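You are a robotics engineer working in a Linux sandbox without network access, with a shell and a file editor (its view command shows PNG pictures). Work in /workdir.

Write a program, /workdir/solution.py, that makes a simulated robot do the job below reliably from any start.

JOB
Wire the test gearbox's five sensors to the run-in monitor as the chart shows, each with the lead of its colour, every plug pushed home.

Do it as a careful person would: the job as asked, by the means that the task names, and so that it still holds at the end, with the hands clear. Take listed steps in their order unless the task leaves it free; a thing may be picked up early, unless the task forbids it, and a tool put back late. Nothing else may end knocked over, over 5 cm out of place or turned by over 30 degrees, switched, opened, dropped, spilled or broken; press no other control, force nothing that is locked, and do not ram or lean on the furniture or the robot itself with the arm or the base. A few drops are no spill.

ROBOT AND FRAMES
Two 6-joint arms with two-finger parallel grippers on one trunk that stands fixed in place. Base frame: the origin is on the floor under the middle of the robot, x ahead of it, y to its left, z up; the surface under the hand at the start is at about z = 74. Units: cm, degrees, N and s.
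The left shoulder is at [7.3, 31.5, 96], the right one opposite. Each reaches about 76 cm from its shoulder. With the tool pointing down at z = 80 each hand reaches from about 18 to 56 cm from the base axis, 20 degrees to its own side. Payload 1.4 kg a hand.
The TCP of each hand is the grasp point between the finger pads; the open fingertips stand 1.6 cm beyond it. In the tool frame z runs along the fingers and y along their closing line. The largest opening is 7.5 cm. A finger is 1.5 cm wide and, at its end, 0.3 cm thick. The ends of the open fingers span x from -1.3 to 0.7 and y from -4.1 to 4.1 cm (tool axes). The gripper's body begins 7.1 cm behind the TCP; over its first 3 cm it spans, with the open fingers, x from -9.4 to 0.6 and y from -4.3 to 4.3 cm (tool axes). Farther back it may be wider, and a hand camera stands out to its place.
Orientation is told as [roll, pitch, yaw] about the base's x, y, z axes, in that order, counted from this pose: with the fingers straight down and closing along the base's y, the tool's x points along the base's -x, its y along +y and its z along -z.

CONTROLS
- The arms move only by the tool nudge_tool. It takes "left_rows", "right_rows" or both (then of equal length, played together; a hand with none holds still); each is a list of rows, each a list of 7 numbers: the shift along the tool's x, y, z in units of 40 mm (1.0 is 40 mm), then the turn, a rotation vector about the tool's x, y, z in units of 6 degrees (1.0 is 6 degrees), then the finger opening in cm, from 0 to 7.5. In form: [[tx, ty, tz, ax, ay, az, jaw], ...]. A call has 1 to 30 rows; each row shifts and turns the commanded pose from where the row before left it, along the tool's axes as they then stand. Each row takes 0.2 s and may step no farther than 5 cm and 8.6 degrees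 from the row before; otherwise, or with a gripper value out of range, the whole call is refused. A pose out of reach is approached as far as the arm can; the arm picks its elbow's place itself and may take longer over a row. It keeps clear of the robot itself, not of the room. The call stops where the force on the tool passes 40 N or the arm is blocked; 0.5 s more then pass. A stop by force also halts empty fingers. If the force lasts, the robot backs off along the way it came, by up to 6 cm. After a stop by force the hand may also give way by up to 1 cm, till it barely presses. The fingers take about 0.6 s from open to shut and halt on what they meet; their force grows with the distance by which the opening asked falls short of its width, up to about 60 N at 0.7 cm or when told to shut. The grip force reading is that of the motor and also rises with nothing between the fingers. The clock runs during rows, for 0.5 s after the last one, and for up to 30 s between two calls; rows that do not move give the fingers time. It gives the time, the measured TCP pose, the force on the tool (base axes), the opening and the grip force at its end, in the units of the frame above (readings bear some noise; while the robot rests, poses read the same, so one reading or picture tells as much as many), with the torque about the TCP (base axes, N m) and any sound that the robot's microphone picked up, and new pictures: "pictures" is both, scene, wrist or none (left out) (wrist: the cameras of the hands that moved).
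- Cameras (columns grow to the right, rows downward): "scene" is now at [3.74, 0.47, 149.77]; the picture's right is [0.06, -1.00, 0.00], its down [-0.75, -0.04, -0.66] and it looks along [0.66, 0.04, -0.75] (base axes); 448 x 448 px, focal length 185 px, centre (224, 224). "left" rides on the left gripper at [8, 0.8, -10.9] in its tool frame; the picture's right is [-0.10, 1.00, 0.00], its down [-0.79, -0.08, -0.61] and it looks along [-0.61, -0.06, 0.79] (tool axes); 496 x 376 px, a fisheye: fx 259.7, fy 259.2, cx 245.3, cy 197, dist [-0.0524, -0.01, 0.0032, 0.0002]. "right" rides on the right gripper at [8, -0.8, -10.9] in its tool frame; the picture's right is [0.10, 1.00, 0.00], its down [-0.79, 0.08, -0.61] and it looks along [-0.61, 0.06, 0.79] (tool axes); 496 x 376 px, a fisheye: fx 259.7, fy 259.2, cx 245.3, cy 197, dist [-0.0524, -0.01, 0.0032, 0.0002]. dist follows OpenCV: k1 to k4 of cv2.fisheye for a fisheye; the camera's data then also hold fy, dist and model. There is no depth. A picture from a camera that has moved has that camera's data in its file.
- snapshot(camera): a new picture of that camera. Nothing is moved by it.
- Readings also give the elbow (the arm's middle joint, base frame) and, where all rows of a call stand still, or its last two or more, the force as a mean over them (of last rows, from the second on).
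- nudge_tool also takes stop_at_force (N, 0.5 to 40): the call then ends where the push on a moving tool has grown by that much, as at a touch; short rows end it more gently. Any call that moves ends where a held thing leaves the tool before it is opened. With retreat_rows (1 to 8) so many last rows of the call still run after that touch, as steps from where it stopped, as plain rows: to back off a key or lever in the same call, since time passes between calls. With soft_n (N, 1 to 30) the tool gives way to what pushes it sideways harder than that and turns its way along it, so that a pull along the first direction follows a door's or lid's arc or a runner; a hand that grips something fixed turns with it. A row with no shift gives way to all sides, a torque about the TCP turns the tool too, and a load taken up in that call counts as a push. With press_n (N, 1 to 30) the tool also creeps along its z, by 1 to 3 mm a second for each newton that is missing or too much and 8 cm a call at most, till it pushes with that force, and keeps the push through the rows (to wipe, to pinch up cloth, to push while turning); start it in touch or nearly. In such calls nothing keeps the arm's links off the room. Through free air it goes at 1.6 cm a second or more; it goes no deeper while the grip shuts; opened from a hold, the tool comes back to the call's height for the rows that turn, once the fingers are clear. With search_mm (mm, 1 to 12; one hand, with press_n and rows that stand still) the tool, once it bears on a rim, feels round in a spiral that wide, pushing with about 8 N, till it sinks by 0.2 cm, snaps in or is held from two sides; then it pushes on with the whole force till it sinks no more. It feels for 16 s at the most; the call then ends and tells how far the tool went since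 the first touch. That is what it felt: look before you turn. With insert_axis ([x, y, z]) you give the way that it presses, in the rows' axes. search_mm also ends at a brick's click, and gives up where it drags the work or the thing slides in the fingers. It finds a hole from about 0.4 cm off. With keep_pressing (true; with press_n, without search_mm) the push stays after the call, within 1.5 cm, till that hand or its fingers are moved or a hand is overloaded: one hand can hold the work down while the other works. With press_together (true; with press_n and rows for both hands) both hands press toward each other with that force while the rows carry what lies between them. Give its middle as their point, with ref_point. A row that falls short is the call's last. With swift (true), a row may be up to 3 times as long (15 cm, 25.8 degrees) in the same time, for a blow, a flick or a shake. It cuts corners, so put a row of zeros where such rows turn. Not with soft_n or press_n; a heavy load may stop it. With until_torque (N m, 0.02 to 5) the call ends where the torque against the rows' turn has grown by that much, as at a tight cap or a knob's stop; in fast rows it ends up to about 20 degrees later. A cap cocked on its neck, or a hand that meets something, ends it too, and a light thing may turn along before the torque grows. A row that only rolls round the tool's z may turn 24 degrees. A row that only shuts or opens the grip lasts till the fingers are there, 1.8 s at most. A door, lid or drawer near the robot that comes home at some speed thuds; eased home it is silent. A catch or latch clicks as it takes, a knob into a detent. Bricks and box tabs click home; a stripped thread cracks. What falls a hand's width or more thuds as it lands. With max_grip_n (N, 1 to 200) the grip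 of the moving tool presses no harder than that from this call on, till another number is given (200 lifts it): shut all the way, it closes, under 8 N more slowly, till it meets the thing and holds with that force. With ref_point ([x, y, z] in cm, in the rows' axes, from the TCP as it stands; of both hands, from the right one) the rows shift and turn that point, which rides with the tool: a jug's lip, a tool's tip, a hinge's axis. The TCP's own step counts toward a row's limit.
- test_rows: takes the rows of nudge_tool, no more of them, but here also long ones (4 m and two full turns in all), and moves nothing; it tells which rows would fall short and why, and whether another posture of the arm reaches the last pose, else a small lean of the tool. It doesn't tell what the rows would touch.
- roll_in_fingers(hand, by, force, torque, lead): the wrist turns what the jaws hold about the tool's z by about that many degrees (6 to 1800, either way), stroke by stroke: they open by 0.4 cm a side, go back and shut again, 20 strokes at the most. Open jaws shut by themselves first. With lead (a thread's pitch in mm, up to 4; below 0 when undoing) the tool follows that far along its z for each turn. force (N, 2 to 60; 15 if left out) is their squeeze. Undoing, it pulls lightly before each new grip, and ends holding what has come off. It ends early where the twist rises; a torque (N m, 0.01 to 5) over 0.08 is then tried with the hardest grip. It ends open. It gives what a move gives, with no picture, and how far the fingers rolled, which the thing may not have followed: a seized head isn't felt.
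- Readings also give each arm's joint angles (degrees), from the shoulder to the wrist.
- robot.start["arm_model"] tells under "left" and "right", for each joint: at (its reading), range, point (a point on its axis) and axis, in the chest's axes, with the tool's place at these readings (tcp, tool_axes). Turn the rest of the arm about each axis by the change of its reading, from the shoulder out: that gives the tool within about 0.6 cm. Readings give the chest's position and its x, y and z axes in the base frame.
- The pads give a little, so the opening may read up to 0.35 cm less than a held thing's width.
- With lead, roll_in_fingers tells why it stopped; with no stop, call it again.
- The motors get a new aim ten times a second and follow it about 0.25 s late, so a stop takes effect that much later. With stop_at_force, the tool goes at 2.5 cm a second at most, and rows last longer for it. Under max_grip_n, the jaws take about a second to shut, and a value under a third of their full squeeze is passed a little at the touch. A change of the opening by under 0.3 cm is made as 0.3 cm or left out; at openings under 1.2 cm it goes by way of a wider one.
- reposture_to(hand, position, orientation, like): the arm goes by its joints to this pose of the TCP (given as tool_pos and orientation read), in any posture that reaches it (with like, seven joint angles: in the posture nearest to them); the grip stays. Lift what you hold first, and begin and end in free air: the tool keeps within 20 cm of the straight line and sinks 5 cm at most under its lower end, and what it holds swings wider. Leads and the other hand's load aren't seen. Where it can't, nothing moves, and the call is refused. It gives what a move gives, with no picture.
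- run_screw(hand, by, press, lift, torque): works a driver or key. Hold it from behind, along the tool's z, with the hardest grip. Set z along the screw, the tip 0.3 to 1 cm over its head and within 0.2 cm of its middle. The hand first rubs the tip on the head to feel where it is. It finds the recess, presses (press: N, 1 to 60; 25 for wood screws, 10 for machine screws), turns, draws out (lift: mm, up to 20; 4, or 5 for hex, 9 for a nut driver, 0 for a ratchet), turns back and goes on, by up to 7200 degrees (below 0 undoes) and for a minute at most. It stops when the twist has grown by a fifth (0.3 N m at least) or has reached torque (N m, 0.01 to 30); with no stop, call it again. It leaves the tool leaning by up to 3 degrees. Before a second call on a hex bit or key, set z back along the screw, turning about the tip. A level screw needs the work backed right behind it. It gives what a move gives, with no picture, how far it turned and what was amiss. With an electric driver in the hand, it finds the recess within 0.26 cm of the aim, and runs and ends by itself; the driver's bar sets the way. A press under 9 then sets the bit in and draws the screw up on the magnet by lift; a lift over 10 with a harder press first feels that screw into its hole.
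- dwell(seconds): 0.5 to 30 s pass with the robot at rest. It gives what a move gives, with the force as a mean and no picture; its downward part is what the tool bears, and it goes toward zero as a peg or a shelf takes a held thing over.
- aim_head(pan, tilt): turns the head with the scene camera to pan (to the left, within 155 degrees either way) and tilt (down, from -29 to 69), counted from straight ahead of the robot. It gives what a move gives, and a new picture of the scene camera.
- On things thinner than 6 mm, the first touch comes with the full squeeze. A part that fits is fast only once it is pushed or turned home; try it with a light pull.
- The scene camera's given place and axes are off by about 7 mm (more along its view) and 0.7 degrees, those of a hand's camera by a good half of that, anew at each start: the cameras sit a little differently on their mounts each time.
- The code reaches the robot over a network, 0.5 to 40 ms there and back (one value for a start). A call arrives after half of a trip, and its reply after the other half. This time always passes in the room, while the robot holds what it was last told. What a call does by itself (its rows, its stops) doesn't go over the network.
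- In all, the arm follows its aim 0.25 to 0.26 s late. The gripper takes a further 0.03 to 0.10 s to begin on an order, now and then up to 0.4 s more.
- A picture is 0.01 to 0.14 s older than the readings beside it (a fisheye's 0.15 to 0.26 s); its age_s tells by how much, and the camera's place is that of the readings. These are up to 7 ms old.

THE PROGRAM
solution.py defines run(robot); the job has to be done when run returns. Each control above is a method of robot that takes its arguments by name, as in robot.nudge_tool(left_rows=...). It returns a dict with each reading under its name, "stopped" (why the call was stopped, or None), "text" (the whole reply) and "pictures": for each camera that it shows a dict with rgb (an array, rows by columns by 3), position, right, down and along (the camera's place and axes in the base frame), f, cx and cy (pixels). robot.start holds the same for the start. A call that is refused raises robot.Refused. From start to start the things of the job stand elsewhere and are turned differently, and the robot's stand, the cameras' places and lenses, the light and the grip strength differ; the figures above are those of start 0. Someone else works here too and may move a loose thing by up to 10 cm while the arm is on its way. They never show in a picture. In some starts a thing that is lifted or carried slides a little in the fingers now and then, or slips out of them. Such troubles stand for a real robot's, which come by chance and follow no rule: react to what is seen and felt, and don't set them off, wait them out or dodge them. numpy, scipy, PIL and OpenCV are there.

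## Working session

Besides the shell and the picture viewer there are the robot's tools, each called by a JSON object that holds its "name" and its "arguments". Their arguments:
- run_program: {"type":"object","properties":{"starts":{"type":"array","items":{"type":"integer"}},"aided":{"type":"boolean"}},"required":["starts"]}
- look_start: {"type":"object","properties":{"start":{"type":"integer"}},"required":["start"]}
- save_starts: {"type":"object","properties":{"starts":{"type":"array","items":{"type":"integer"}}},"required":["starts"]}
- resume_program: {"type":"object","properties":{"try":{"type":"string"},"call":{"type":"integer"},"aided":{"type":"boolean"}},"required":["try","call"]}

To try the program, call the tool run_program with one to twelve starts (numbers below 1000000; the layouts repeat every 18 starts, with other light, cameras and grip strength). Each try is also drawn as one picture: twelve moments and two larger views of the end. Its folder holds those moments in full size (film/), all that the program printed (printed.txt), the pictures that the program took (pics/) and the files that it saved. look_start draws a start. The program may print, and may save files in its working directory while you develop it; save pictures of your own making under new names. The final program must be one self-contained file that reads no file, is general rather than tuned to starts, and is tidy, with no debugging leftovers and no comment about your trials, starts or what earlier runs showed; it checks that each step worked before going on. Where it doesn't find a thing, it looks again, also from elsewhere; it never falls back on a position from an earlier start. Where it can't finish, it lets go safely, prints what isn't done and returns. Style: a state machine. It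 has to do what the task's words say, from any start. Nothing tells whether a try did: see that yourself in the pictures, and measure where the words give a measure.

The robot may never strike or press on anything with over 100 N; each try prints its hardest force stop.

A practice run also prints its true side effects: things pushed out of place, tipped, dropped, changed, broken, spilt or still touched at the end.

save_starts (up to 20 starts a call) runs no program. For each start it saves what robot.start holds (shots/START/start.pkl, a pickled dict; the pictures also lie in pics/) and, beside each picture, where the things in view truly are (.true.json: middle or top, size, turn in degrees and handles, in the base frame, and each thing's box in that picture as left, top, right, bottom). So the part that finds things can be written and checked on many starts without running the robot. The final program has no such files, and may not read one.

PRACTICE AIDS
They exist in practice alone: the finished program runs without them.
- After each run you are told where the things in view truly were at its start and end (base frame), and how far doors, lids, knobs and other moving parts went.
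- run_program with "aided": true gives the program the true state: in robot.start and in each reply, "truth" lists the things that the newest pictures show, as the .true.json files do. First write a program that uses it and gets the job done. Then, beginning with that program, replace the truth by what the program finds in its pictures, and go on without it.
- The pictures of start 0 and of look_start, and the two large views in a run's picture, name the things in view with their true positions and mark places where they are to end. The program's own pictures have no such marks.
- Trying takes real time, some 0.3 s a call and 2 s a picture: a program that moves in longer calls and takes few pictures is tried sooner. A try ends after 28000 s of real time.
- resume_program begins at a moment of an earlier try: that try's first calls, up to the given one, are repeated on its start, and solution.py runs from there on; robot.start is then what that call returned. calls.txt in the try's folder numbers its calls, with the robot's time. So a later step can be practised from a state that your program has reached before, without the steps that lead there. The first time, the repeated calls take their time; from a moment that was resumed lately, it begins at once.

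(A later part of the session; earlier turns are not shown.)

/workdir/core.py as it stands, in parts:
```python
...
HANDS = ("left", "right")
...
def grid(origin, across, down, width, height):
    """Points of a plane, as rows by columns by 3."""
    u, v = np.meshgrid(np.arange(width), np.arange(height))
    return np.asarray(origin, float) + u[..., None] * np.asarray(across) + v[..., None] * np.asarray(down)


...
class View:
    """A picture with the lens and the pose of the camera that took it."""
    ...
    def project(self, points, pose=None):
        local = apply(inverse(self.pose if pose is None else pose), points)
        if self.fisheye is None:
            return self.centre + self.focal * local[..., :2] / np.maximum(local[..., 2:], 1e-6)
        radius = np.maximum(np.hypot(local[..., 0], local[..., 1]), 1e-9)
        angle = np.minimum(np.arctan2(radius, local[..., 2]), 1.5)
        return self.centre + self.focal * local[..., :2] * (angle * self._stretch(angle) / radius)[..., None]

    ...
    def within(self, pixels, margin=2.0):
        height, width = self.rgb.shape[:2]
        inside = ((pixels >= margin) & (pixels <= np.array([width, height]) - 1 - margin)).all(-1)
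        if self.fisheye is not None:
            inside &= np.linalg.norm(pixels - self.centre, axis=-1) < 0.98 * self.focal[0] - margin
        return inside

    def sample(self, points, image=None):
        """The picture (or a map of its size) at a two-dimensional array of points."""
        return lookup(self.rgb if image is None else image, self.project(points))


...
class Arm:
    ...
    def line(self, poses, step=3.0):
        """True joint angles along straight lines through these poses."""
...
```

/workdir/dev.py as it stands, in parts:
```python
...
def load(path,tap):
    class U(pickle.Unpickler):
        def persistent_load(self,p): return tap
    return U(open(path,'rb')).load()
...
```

View /workdir/start0/pics/000_scene.png

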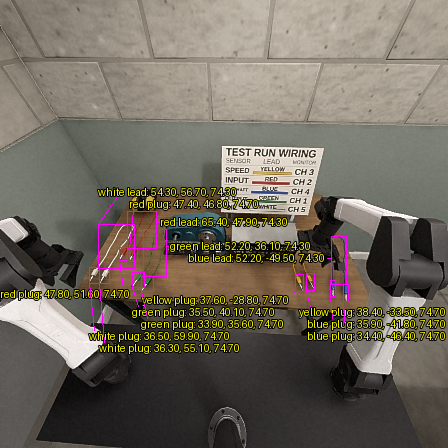

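```bash
cd /workdir; cat top.py mont.py zoom.py base.py; ls v | head -50; ls runs/018_start0 runs/018_start0/pics; cat shots/0/pics/*scene*.true.json | head -c 3500
```

```text
from base import *
import json
ims=[]
for i in [0,2,4,9,10,11,13,14]:
    s=pickle.load(open(f'shots/{i}/start.pkl','rb')); p=s['pictures']['scene']
    im=warp(p,[95,75,74],[0,-.2,0],[-.2,0,0],750,370).copy()
    for x in range(30,91,10): cv2.line(im,(0,int((95-x)*5)),(750,int((95-x)*5)),(0,255,255),1) if x in(30,50) else None; cv2.putText(im,str(x),(2,int((95-x)*5)),0,.4,(255,255,0))
    for y in range(-70,71,10): cv2.putText(im,str(y),(int((75-y)*5),365),0,.35,(255,255,0)); cv2.line(im,(int((75-y)*5),345),(int((75-y)*5),355),(255,255,0))
    for t in json.load(open(f'shots/{i}/pics/000_scene.true.json'))['things']:
        if 'plug' in t['name']: cv2.circle(im,(int((75-t['centre'][1])*5),int((95-t['centre'][0])*5)),2,(255,0,255),-1)
    ims.append(im)
cv2.imwrite('v/m.png',np.vstack([np.hstack(ims[i:i+2]) for i in range(0,8,2)])[...,::-1])
import sys, cv2, numpy as np, glob, os
# usage: mont.py out cols scale files...
out,cols,sc=sys.argv[1],int(sys.argv[2]),float(sys.argv[3])
ims=[]
for f in sys.argv[4:]:
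    im=cv2.imread(f)
    if im.shape[0]==376: im=im[::-1,::-1]
    else: im=cv2.resize(im[60:400],(496,376))
    im=cv2.resize(im,None,fx=sc,fy=sc,interpolation=cv2.INTER_CUBIC)
    cv2.putText(im,os.path.basename(f)[:-4],(3,14),0,0.5,(0,255,255),1)
    ims.append(im)
while len(ims)%cols: ims.append(np.zeros_like(ims[0]))
cv2.imwrite(out,np.vstack([np.hstack(ims[i:i+cols]) for i in range(0,len(ims),cols)]))
import sys,cv2,numpy as np
# zoom.py scale cols file:x:y:half ...   (x,y in the upright picture)
sc=int(sys.argv[1]); cols=int(sys.argv[2]); ims=[]
for s in sys.argv[3:]:
    f,x,y,h=s.split(':'); x,y,h=int(x),int(y),int(h); im=cv2.imread(f)
    if im.shape[0]==376: im=im[::-1,::-1]
    im=cv2.getRectSubPix(np.ascontiguousarray(im),(2*h,2*h),(x-.5,y-.5)); im=(255*(im/255.)**.7).astype(np.uint8)
    ims.append(cv2.resize(im,None,fx=sc,fy=sc,interpolation=cv2.INTER_CUBIC))
while len(ims)%cols: ims.append(np.zeros_like(ims[0]))
cv2.imwrite('v/m.png',np.vstack([np.hstack(ims[i:i+cols]) for i in range(0,len(ims),cols)]))
import numpy as np, cv2, pickle, time
from scipy.spatial.transform import Rotation as Rot
R0 = np.diag([-1.,1,-1])
def rpy(r,p,y): return Rot.from_euler('xyz',[r,p,y],degrees=True).as_matrix()@R0
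def pose(rep,h): return np.array(rep[h+'_tool_pos'],float), rpy(*rep[h+'_orientation'])
def rows_between(p0,Ra,p1,Rb,jaw,step=3.0,turn=7.0,nmin=1):
    rv=Rot.from_matrix(Ra.T@Rb).as_rotvec(degrees=True)
    n=int(max(nmin,np.ceil(np.linalg.norm(p1-p0)/step),np.ceil(np.linalg.norm(rv)/turn)))
    rows=[];R=Ra.copy()
    for i in range(n):
        d=R.T@(p1-p0)/n
        rows.append([*map(float,d/4),*map(float,rv/n/6),float(jaw)])
        R=R@Rot.from_rotvec(rv/n,degrees=True).as_matrix()
    return rows
def camR(p): return np.array([p['right'],p['down'],p['along']],float).T
def proj_cam(p,X):
    X=np.atleast_2d(X)
    if 'dist' in p:
        r=np.hypot(X[:,0],X[:,1]); th=np.arctan2(r,X[:,2]); k=p['dist']; t2=th*th
        td=th*(1+t2*(k[0]+t2*(k[1]+t2*(k[2]+t2*k[3])))); s=td/np.maximum(r,1e-9)
        return np.c_[p['cx']+p['f']*s*X[:,0],p['cy']+p['fy']*s*X[:,1]]
    return np.c_[p['cx']+p['f']*X[:,0]/X[:,2],p['cy']+p['f']*X[:,1]/X[:,2]]
def proj(p,X): return proj_cam(p,(np.atleast_2d(X)-p['position'])@camR(p))
def ray_cam(p,uv):
    uv=np.atleast_2d(np.array(uv,float))
    if 'dist' in p:
        x=(uv[:,0]-p['cx'])/p['f'];y=(uv[:,1]-p['cy'])/p['fy'];td=np.hypot(x,y);th=td.copy();k=p['dist']
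        for _ in range(10):
            t2=th*th; th=td/(1+t2*(k[0]+t2*(k[1]+t2*(k[2]+t2*k[3]))))
        s=np.sin(th)/np.maximum(td,1e-9); return np.c_[x*s,y*s,np.cos(th)]
    d=np.c_[(uv[:,0]-p['cx'])/p['f'],(uv[:,1]-p['cy'])/p['f'],np.ones(len(uv))]
    return d/np.linalg.norm(d,axis=1)[:,None]
def ray(p,uv): return ray_cam(p,uv)@camR(p).T
def warp(p,origin,du,dv,w,h,interp=cv2.INTER_CUBIC):
    u,v=np.meshgrid(np.arange(w),np.arange(h))
    X=np.array(origin)+u.reshape(-1,1)*np.array(du)+v.reshape(-1,1)*np.array(dv)
    m=proj(p,X).reshape(h,w,2).astype(np.float32)
    return cv2.remap(p['rgb'],m[...,0],m[...,1],interp)
def rotm(axis,ang):
    x,y,z=axis; K=np.array([[0,-z,y],[z,0,-x],[-y,x,0]]); return np.eye(3)+np.sin(ang)*K+(1-np.cos(ang))*K@K
class Kin:
    def __init__(s,start,h):
        m=start['arm_model'][h]; s.idx=[i for i in range(7) if np.linalg.norm(m['axis'][i])>.5]
        C=np.array(start['chest axes'],float).T; c=np.array(start['chest position'],float)
        s.at=np.array(m['at'])[s.idx]; s.rng=np.array(m['range'])[s.idx]
        s.pt=np.array(m['point'])[s.idx]@C.T+c; a=np.array(m['axis'])[s.idx]@C.T; s.ax=a/np.linalg.norm(a,axis=1)[:,None]
        s.p0=C@np.array(m['tcp'])+c; u,_,vt=np.linalg.svd(C@np.array(m['tool_axes']).T); s.R0=u@vt; s.h=h
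    def q(s,rep): return np.array(rep[s.h+'_joint angles'])[s.idx]
    def fk(s,q,full=False):
        R=np.eye(3);t=np.zeros(3);pts=[];axs=[]
        for i in range(6):
            pts.append(R@s.pt[i]+t); axs.append(R@s.ax[i])
            Q=rotm(s.ax[i],np.radians(q[i]-s.at[i])); t=t+R@(s.pt[i]-Q@s.pt[i]); R=R@Q
        p=R@s.p0+t
        if not full: return p,R@s.R0
        axs=np.array(axs);pts=np.array(pts)
        return p,R@s.R0,np.vstack([np.cross(axs,p-pts).T,axs.T]),pts
    def ik(s,p,R,q0,n=40):
        q=np.array(q0,float)
        for _ in range(n):
            pp,RR,J,_p=s.fk(q,True); e=np.r_[p-pp,20*Rot.from_matrix(R@RR.T).as_rotvec()]
            if np.linalg.norm(e)<1e-3: break
            J=J*np.array([1,1,1,20,20,20])[:,None]
            dq=np.degrees(J.T@np.linalg.solve(J@J.T+0.3*np.eye(6),e)); dq*=min(1,25/np.abs(dq).max())
            q=np.clip(q+dq,s.rng[:,0],s.rng[:,1])
        return q,np.linalg.norm(e)
ba.pkl
ba4.pkl
m.png
obs.pkl
sc0.png
sc1.png
sc2.png
top.png
runs/018_start0:
calls.txt
ck
film
film.png
log.pkl
pics
printed.txt
solution.py

runs/018_start0/pics:
000_left.json
000_left.png
000_right.json
000_right.png
000_scene.json
000_scene.png
006_left.json
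006_left.png
009_left.json
009_left.png
013_left.json
013_left.png
017_left.json
017_left.png
020_left.json
020_left.png
024_left.json
024_left.png
029_right.json
029_right.png
032_right.json
032_right.png
036_right.json
036_right.png
040_right.json
040_right.png
043_right.json
043_right.png
047_right.json
047_right.png
053_left.json
053_left.png
056_left.json
056_left.png
057_scene.json
057_scene.png
062_right.json
062_right.png
063_scene.json
063_scene.png
{"time_s": 0.0, "things": [{"name": "yellow lead", "centre": [55.6, -32.2, 74.3], "corners": [[66.3, -37.1, 74.2], [67.4, -32.1, 74.2], [41.5, -28.1, 74.7], [42.3, -32.8, 74.7]], "top_z": 74.7}, {"name": "yellow plug", "centre": [37.6, -28.8, 74.7], "size": [1.5, 1.5, 6.0], "yaw": -81.0, "tilt": 90, "foot_top_z": [74.0, 75.5], "box": [295, 274, 303, 291]}, {"name": "yellow plug", "centre": [38.4, -33.5, 74.7], "size": [1.5, 1.5, 6.0], "yaw": -81.0, "tilt": 90, "foot_top_z": [74.0, 75.5], "box": [306, 273, 314, 290]}, {"name": "red lead", "centre": [65.4, 47.9, 74.3], "corners": [[77.1, 45.2, 74.2], [77.5, 49.3, 74.2], [51.8, 51.3, 74.7], [51.4, 46.5, 74.7]], "top_z": 74.7, "box": [127, 211, 156, 248]}, {"name": "red plug", "centre": [47.8, 51.6, 74.7], "size": [1.5, 1.5, 6.0], "yaw": -94.0, "tilt": 90, "foot_top_z": [74.0, 75.5], "box": [119, 247, 127, 260]}, {"name": "red plug", "centre": [47.4, 46.8, 74.7], "size": [1.5, 1.5, 6.0], "yaw": -94.0, "tilt": 90, "foot_top_z": [74.0, 75.5], "box": [129, 248, 137, 261]}, {"name": "blue lead", "centre": [52.2, -49.5, 74.3], "corners": [[62.8, -55.4, 74.2], [63.7, -51.1, 74.2], [39.7, -43.0, 74.7], [38.2, -47.6, 74.7]], "top_z": 74.7, "box": [331, 236, 346, 284]}, {"name": "blue plug", "centre": [35.9, -41.8, 74.7], "size": [1.5, 1.5, 6.0], "yaw": -108.0, "tilt": 90, "foot_top_z":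 [74.0, 75.5], "box": [330, 280, 335, 296]}, {"name": "blue plug", "centre": [34.4, -46.4, 74.7], "size": [1.5, 1.5, 6.0], "yaw": -108.0, "tilt": 90, "foot_top_z": [74.0, 75.5], "box": [343, 284, 348, 301]}, {"name": "green lead", "centre": [52.2, 36.1, 74.3], "corners": [[37.7, 34.3, 74.7], [63.7, 34.4, 74.2], [64.1, 39.0, 74.2], [39.2, 38.8, 74.7]], "top_z": 74.7, "box": [143, 229, 166, 276]}, {"name": "green plug", "centre": [35.5, 40.1, 74.7], "size": [1.5, 1.5, 6.0], "yaw": -109.0, "tilt": 90, "foot_top_z": [74.0, 75.5], "box": [132, 272, 144, 287]}, {"name": "green plug", "centre": [33.9, 35.6, 74.7], "size": [1.5, 1.5, 6.0], "yaw": -109.0, "tilt": 90, "foot_top_z": [74.0, 75.5], "box": [141, 276, 153, 291]}, {"name": "white lead", "centre": [54.3, 56.7, 74.3], "corners": [[40.3, 54.9, 74.7], [65.9, 54.0, 74.2], [65.8, 59.0, 74.2], [40.5, 59.7, 74.7]], "top_z": 74.7, "box": [98, 224, 134, 268]}, {"name": "white plug", "centre": [36.5, 59.9, 74.7], "size": [1.5, 1.5, 6.0], "yaw": -92.0, "tilt": 90, "foot_top_z": [74.0, 75.5], "box": [89, 267, 99, 283]}, {"name": "white plug", "centre": [36.3, 55.1, 74.7], "size": [1.5, 1.5, 6.0], "yaw": -92.0, "tilt": 90, "foot_top_z": [74.0, 75.5], "box": [99, 268, 109, 283]}]}
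```

```bash
cd /workdir; python3 top.py; python3 - <<'E'
import json,numpy as np
for i in range(18):
    T=json.load(open(f'shots/{i}/pics/000_scene.true.json'))['things']
    s=f'{i:2d} '
    for c in ('green','red','white','yellow','blue'):
        P=[t for t in T if t['name']==c+' plug']
        s+=c[0]+':'+' '.join(f"({t['centre'][0]:.0f},{t['centre'][1]:.0f})" for t in P)+(f" {(P[0]['yaw']-90)%360-180:+.0f}" if P else '')+' | '
    print(s)
E
```

```text
 0 g:(36,40) (34,36) -19 | r:(48,52) (47,47) -4 | w:(36,60) (36,55) -2 | y:(38,-29) (38,-34) +9 | b:(36,-42) (34,-46) -18 | 
 1 g:(42,34) (41,29) -12 | r:(43,50) (42,45) -18 | w:(35,54) (34,50) -15 | y:(38,-31) (36,-36) -23 | b:(47,-48) (48,-51) +1 | 
 2 g:(44,31) (42,26) -23 | r:(51,52) (50,47) -11 | w:(38,57) (36,53) -35 | y:(35,-20) (35,-25) +1 | b:(42,-41) (44,-46) +29 | 
 3 g:(46,37) (47,32) +2 | r:(38,44) (35,40) -25 | w:(50,52) (47,48) -20 | y:(36,-34) (38,-39) +24 | b:(39,-48) (40,-52) +19 | 
 4 g:(40,44) (39,40) -7 | r:(45,55) (44,50) -3 | w:(36,64) (36,59) -2 | y:(39,-27) (41,-31) +29 | b:(39,-43) (40,-47) +10 | 
 5 g:(38,29) (36,25) -30 | r:(41,48) (41,44) +4 | w:(40,59) (40,54) -1 | y:(37,-24) (37,-29) +6 | b:(43,-43) (44,-48) +12 | 
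 6 g:(40,36) (38,31) -26 | r:(46,49) (47,46) +24 | w:(34,51) (35,47) +3 | y:(36,-22) (33,-26) -34 | b:(48,-43) (50,-47) +31 | 
 7 g:(36,38) (35,34) -7 | r:(36,50) (38,46) +16 | w:(48,47) (47,43) -11 | y:(42,-31) (43,-36) +17 | b:(39,-46) (42,-50) +38 | 
 8 g:(40,39) (40,34) +12 | r:(49,51) (49,46) +2 | w:(38,55) (36,51) -24 | y:(33,-27) (35,-31) +26 | b:(35,-38) (34,-42) -22 | 
 9 g:(42,34) (41,30) -15 | r:(50,48) (48,44) -29 | w:(42,57) (40,53) -34 | y:(43,-31) (46,-34) +34 | b:(41,-44) (42,-48) +7 | 
10 g:(41,38) (42,33) -6 | r:(45,56) (45,51) -8 | w:(37,60) (36,55) -4 | y:(42,-23) (44,-28) +13 | b:(41,-40) (44,-44) +31 | 
11 g:(34,36) (34,31) +0 | r:(34,51) (33,46) -6 | w:(48,58) (48,54) -19 | y:(38,-34) (39,-38) +2 | b:(41,-45) (39,-49) -19 | 
12 g:(40,28) (38,24) -16 | r:(38,51) (37,46) -14 | w:(36,61) (35,56) -4 | y:(50,-32) (48,-36) -33 | b:(39,-41) (41,-45) +24 | 
13 g:(44,40) (44,35) -8 | r:(45,52) (45,47) -5 | w:(34,58) (34,53) -1 | y:(36,-34) (36,-39) -4 | b:(38,-48) (38,-52) +8 | 
14 g:(40,31) (40,26) -5 | r:(50,48) (48,44) -31 | w:(36,57) (34,52) -24 | y:(38,-31) (37,-35) -17 | b:(47,-44) (49,-48) +21 | 
15 g:(36,28) (39,24) +27 | r:(44,38) (44,33) -3 | w:(35,48) (35,44) -1 | y:(37,-30) (35,-35) -27 | b:(37,-42) (38,-46) +19 | 
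16 g:(39,33) (37,28) -18 | r:(41,53) (44,49) +33 | w:(34,61) (33,56) -8 | y:(39,-27) (40,-31) +12 | b:(42,-36) (42,-40) +7 | 
17 g:(36,34) (40,31) +28 | r:(34,50) (34,45) -11 | w:(45,58) (45,53) -4 | y:(41,-34) (44,-35) +50 | b:(38,-48) (40,-52) +12 | 
```

View /workdir/v/m.png

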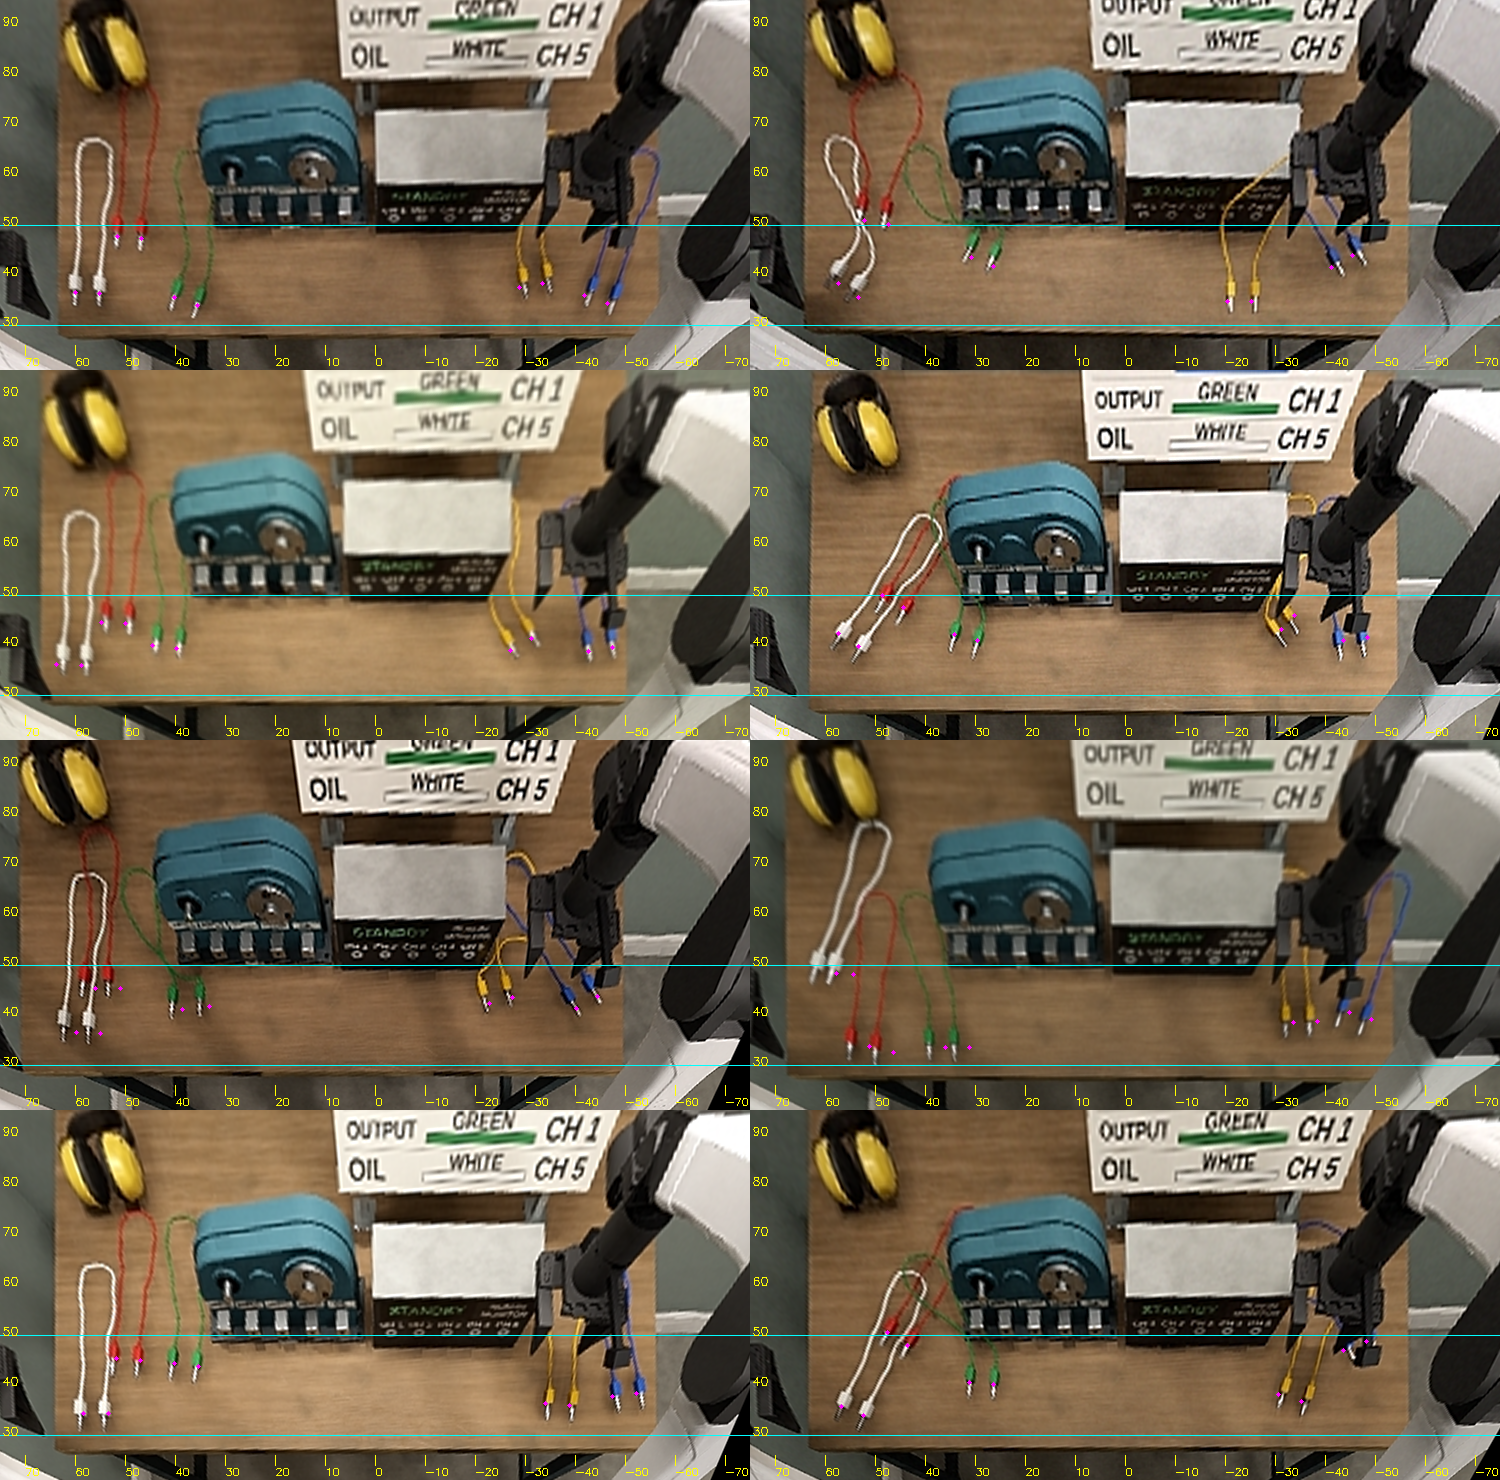

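```bash
cd /workdir; ls runs/007_start0/pics/*left.png runs/010_start0/pics/*left.png runs/011_start0/pics/*left.png | tr '\n' ' '; python3 mont.py v/m.png 4 0.9 shots/{2,4,9,11}/pics/000_left.png shots/{2,4,9,11}/pics/000_right.png runs/018_start0/pics/0{53,56}_left.png $(ls runs/011_start0/pics/*left.png | tail -2)
```

```text
runs/007_start0/pics/000_left.png runs/007_start0/pics/006_left.png runs/007_start0/pics/009_left.png runs/007_start0/pics/013_left.png runs/007_start0/pics/016_left.png runs/007_start0/pics/020_left.png runs/007_start0/pics/023_left.png runs/007_start0/pics/049_left.png runs/007_start0/pics/058_left.png runs/007_start0/pics/066_left.png runs/007_start0/pics/074_left.png runs/007_start0/pics/077_left.png runs/007_start0/pics/081_left.png runs/007_start0/pics/085_left.png runs/007_start0/pics/093_left.png runs/007_start0/pics/098_left.png runs/010_start0/pics/083_left.png runs/010_start0/pics/107_left.png runs/011_start0/pics/125_left.png runs/011_start0/pics/131_left.png runs/011_start0/pics/136_left.png runs/011_start0/pics/142_left.png runs/011_start0/pics/145_left.png runs/011_start0/pics/157_left.png runs/011_start0/pics/165_left.png runs/011_start0/pics/171_left.png 
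```

View /workdir/v/m.png

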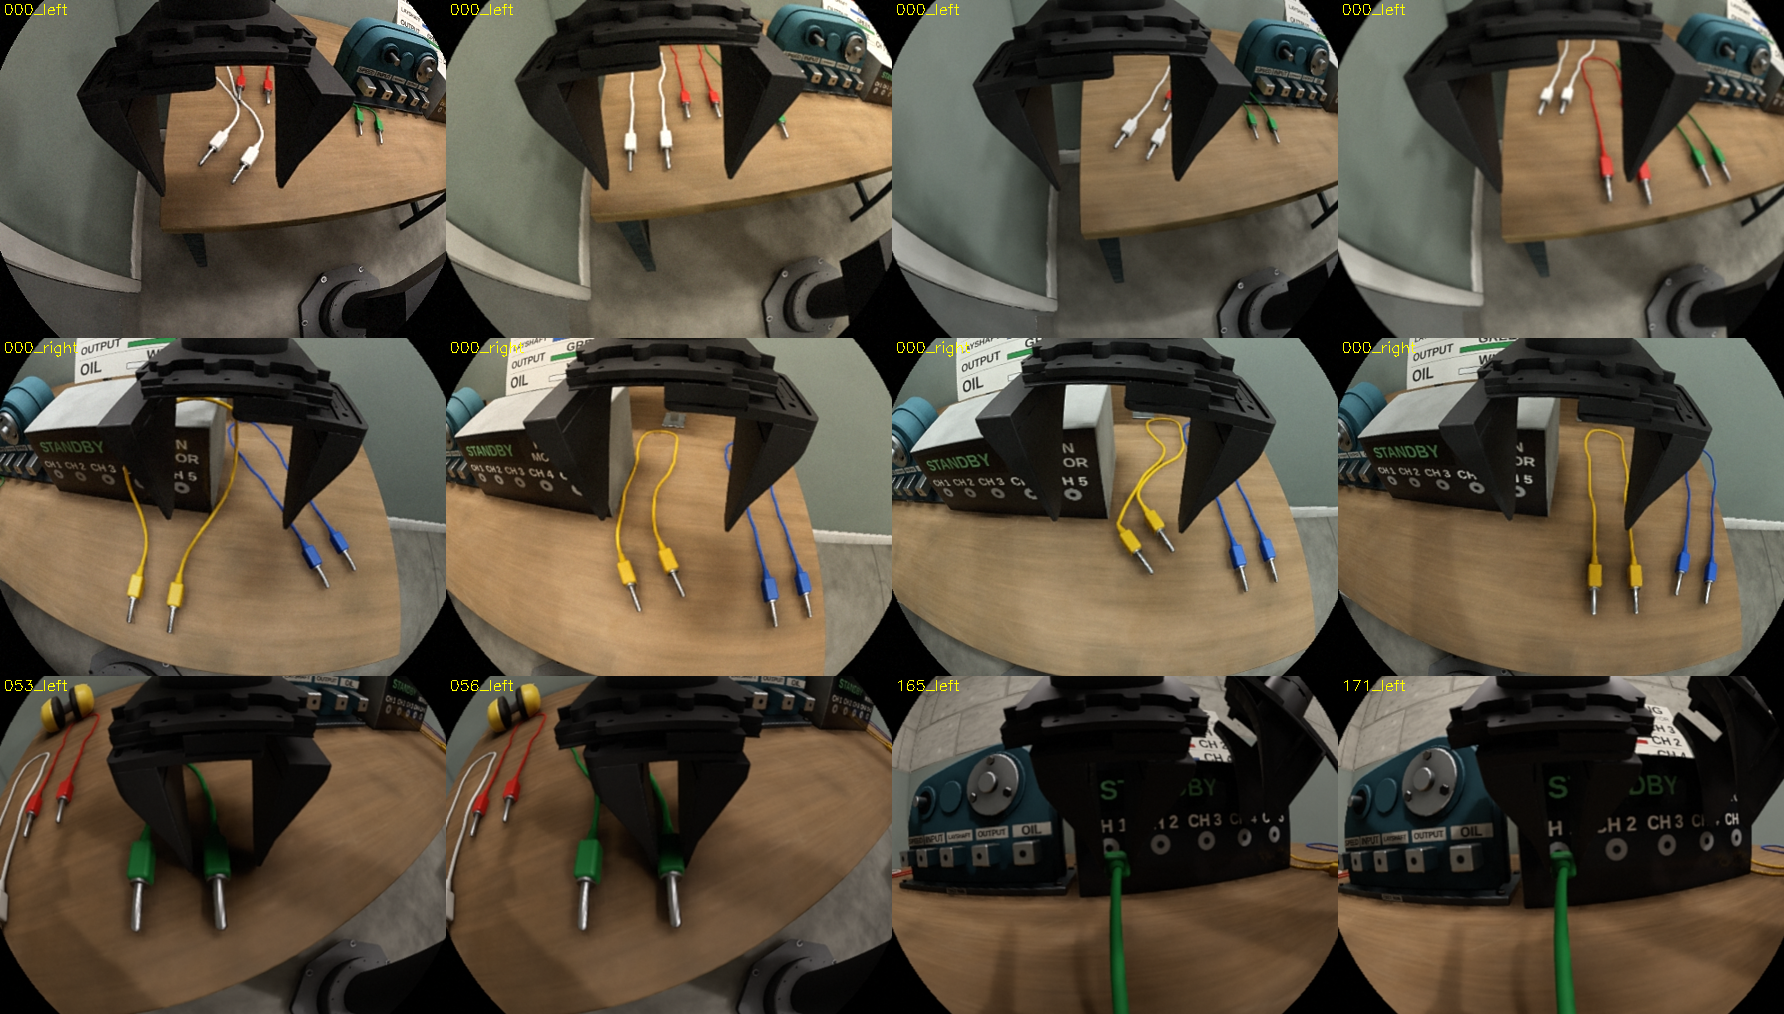

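```bash
cd /workdir; cat > col1.py <<'E'
from core import *
import pickle
ims=[]
for i in range(18):
  s=pickle.load(open(f'shots/{i}/start.pkl','rb'))
  for h in HANDS:
    v=View(s['pictures'][h]); y=1 if h=='left' else -1
    pts=grid([50,62 if y>0 else -20,74.5],[0,-.15,0],[-.15,0,0],230,130)
    t=v.sample(pts); ok=v.within(v.project(pts),3)&(t.max(2)>45)
    L=np.log(t+6); a=(L[...,0]-L[...,1])[ok]; b=(L[...,1]-L[...,2])[ok]
    im=np.zeros((200,200,3),np.uint8)
    cv2.line(im,(100,0),(100,199),(60,60,60)); cv2.line(im,(0,120),(199,120),(60,60,60))
    im[np.clip(120-b*60,0,199).astype(int),np.clip(100+a*60,0,199).astype(int)]=t[ok]
    cv2.putText(im,f'{i}{h[0]} {np.median(a):.2f} {np.median(b):.2f} {np.median(t[ok][:,1]):.0f}',(2,195),0,.4,(255,255,255)); ims.append(im)
cv2.imwrite('v/m.png',np.vstack([np.hstack(ims[i:i+8]+[0*im]*(8-len(ims[i:i+8]))) for i in range(0,36,8)])[...,::-1])
E
python3 col1.py
```

```text
(no output)
```

View /workdir/v/m.png

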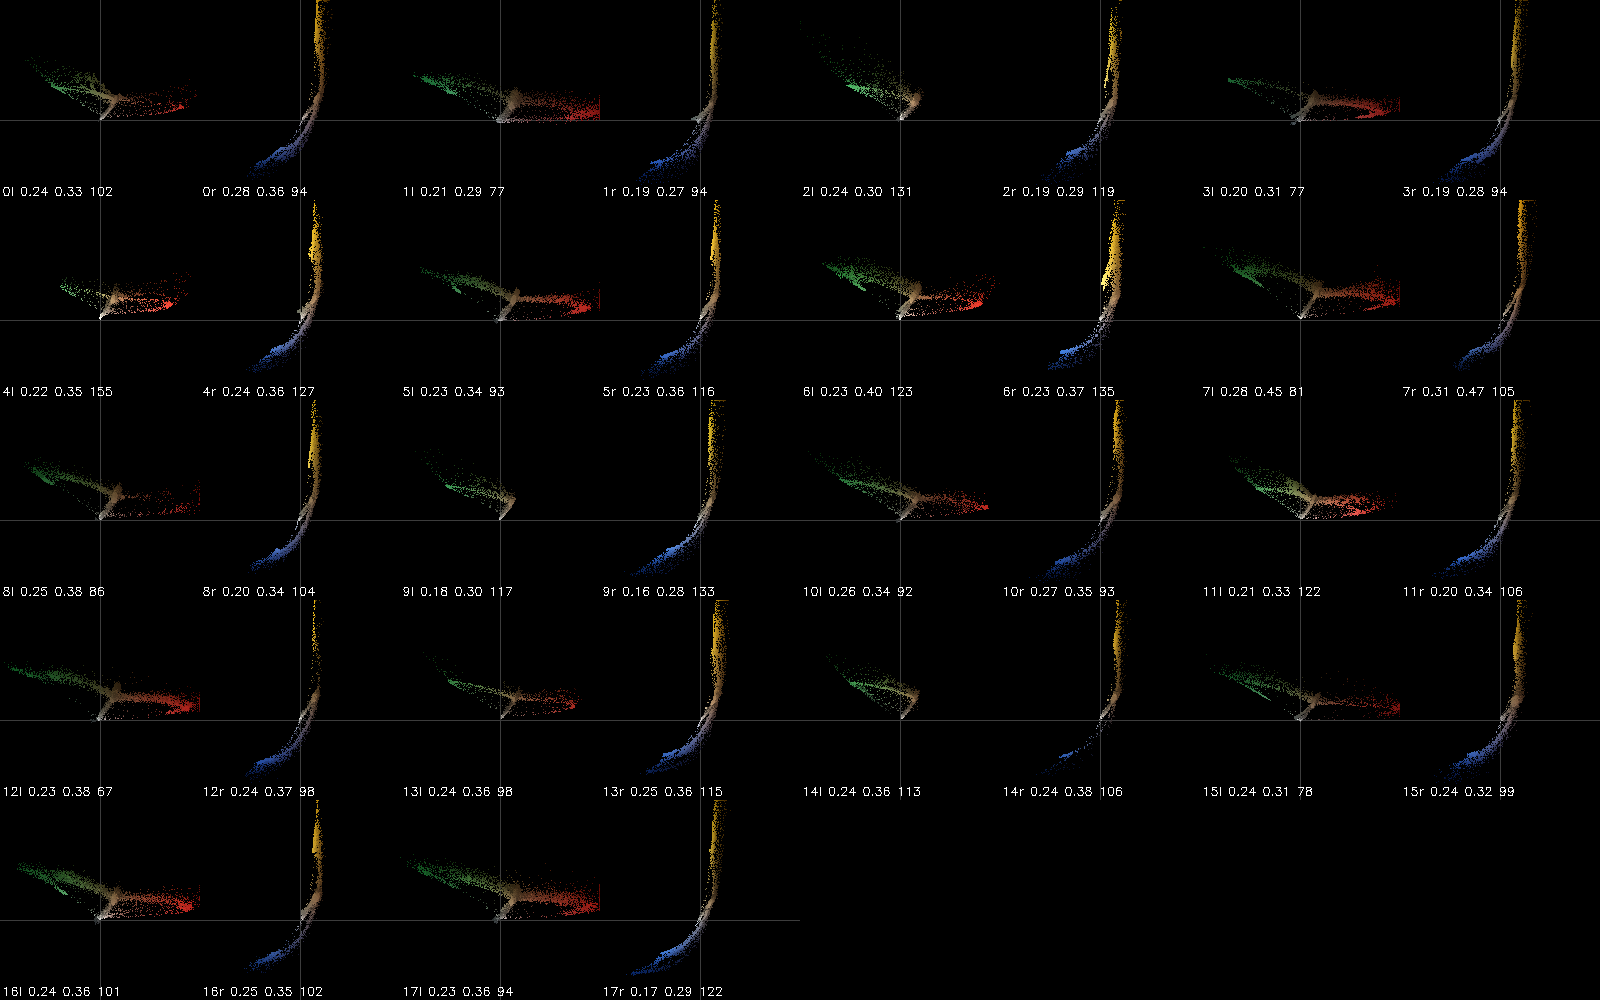

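```bash
cd /workdir; python3 zoom.py 6 3 runs/018_start0/pics/053_left.png:185:215:60 shots/4/pics/000_left.png:225:160:60 shots/4/pics/000_right.png:225:265:60 runs/010_start0/pics/107_left.png:245:200:60 runs/011_start0/pics/125_left.png:245:200:60 runs/011_start0/pics/145_left.png:245:200:60
```

```text
(no output)
```

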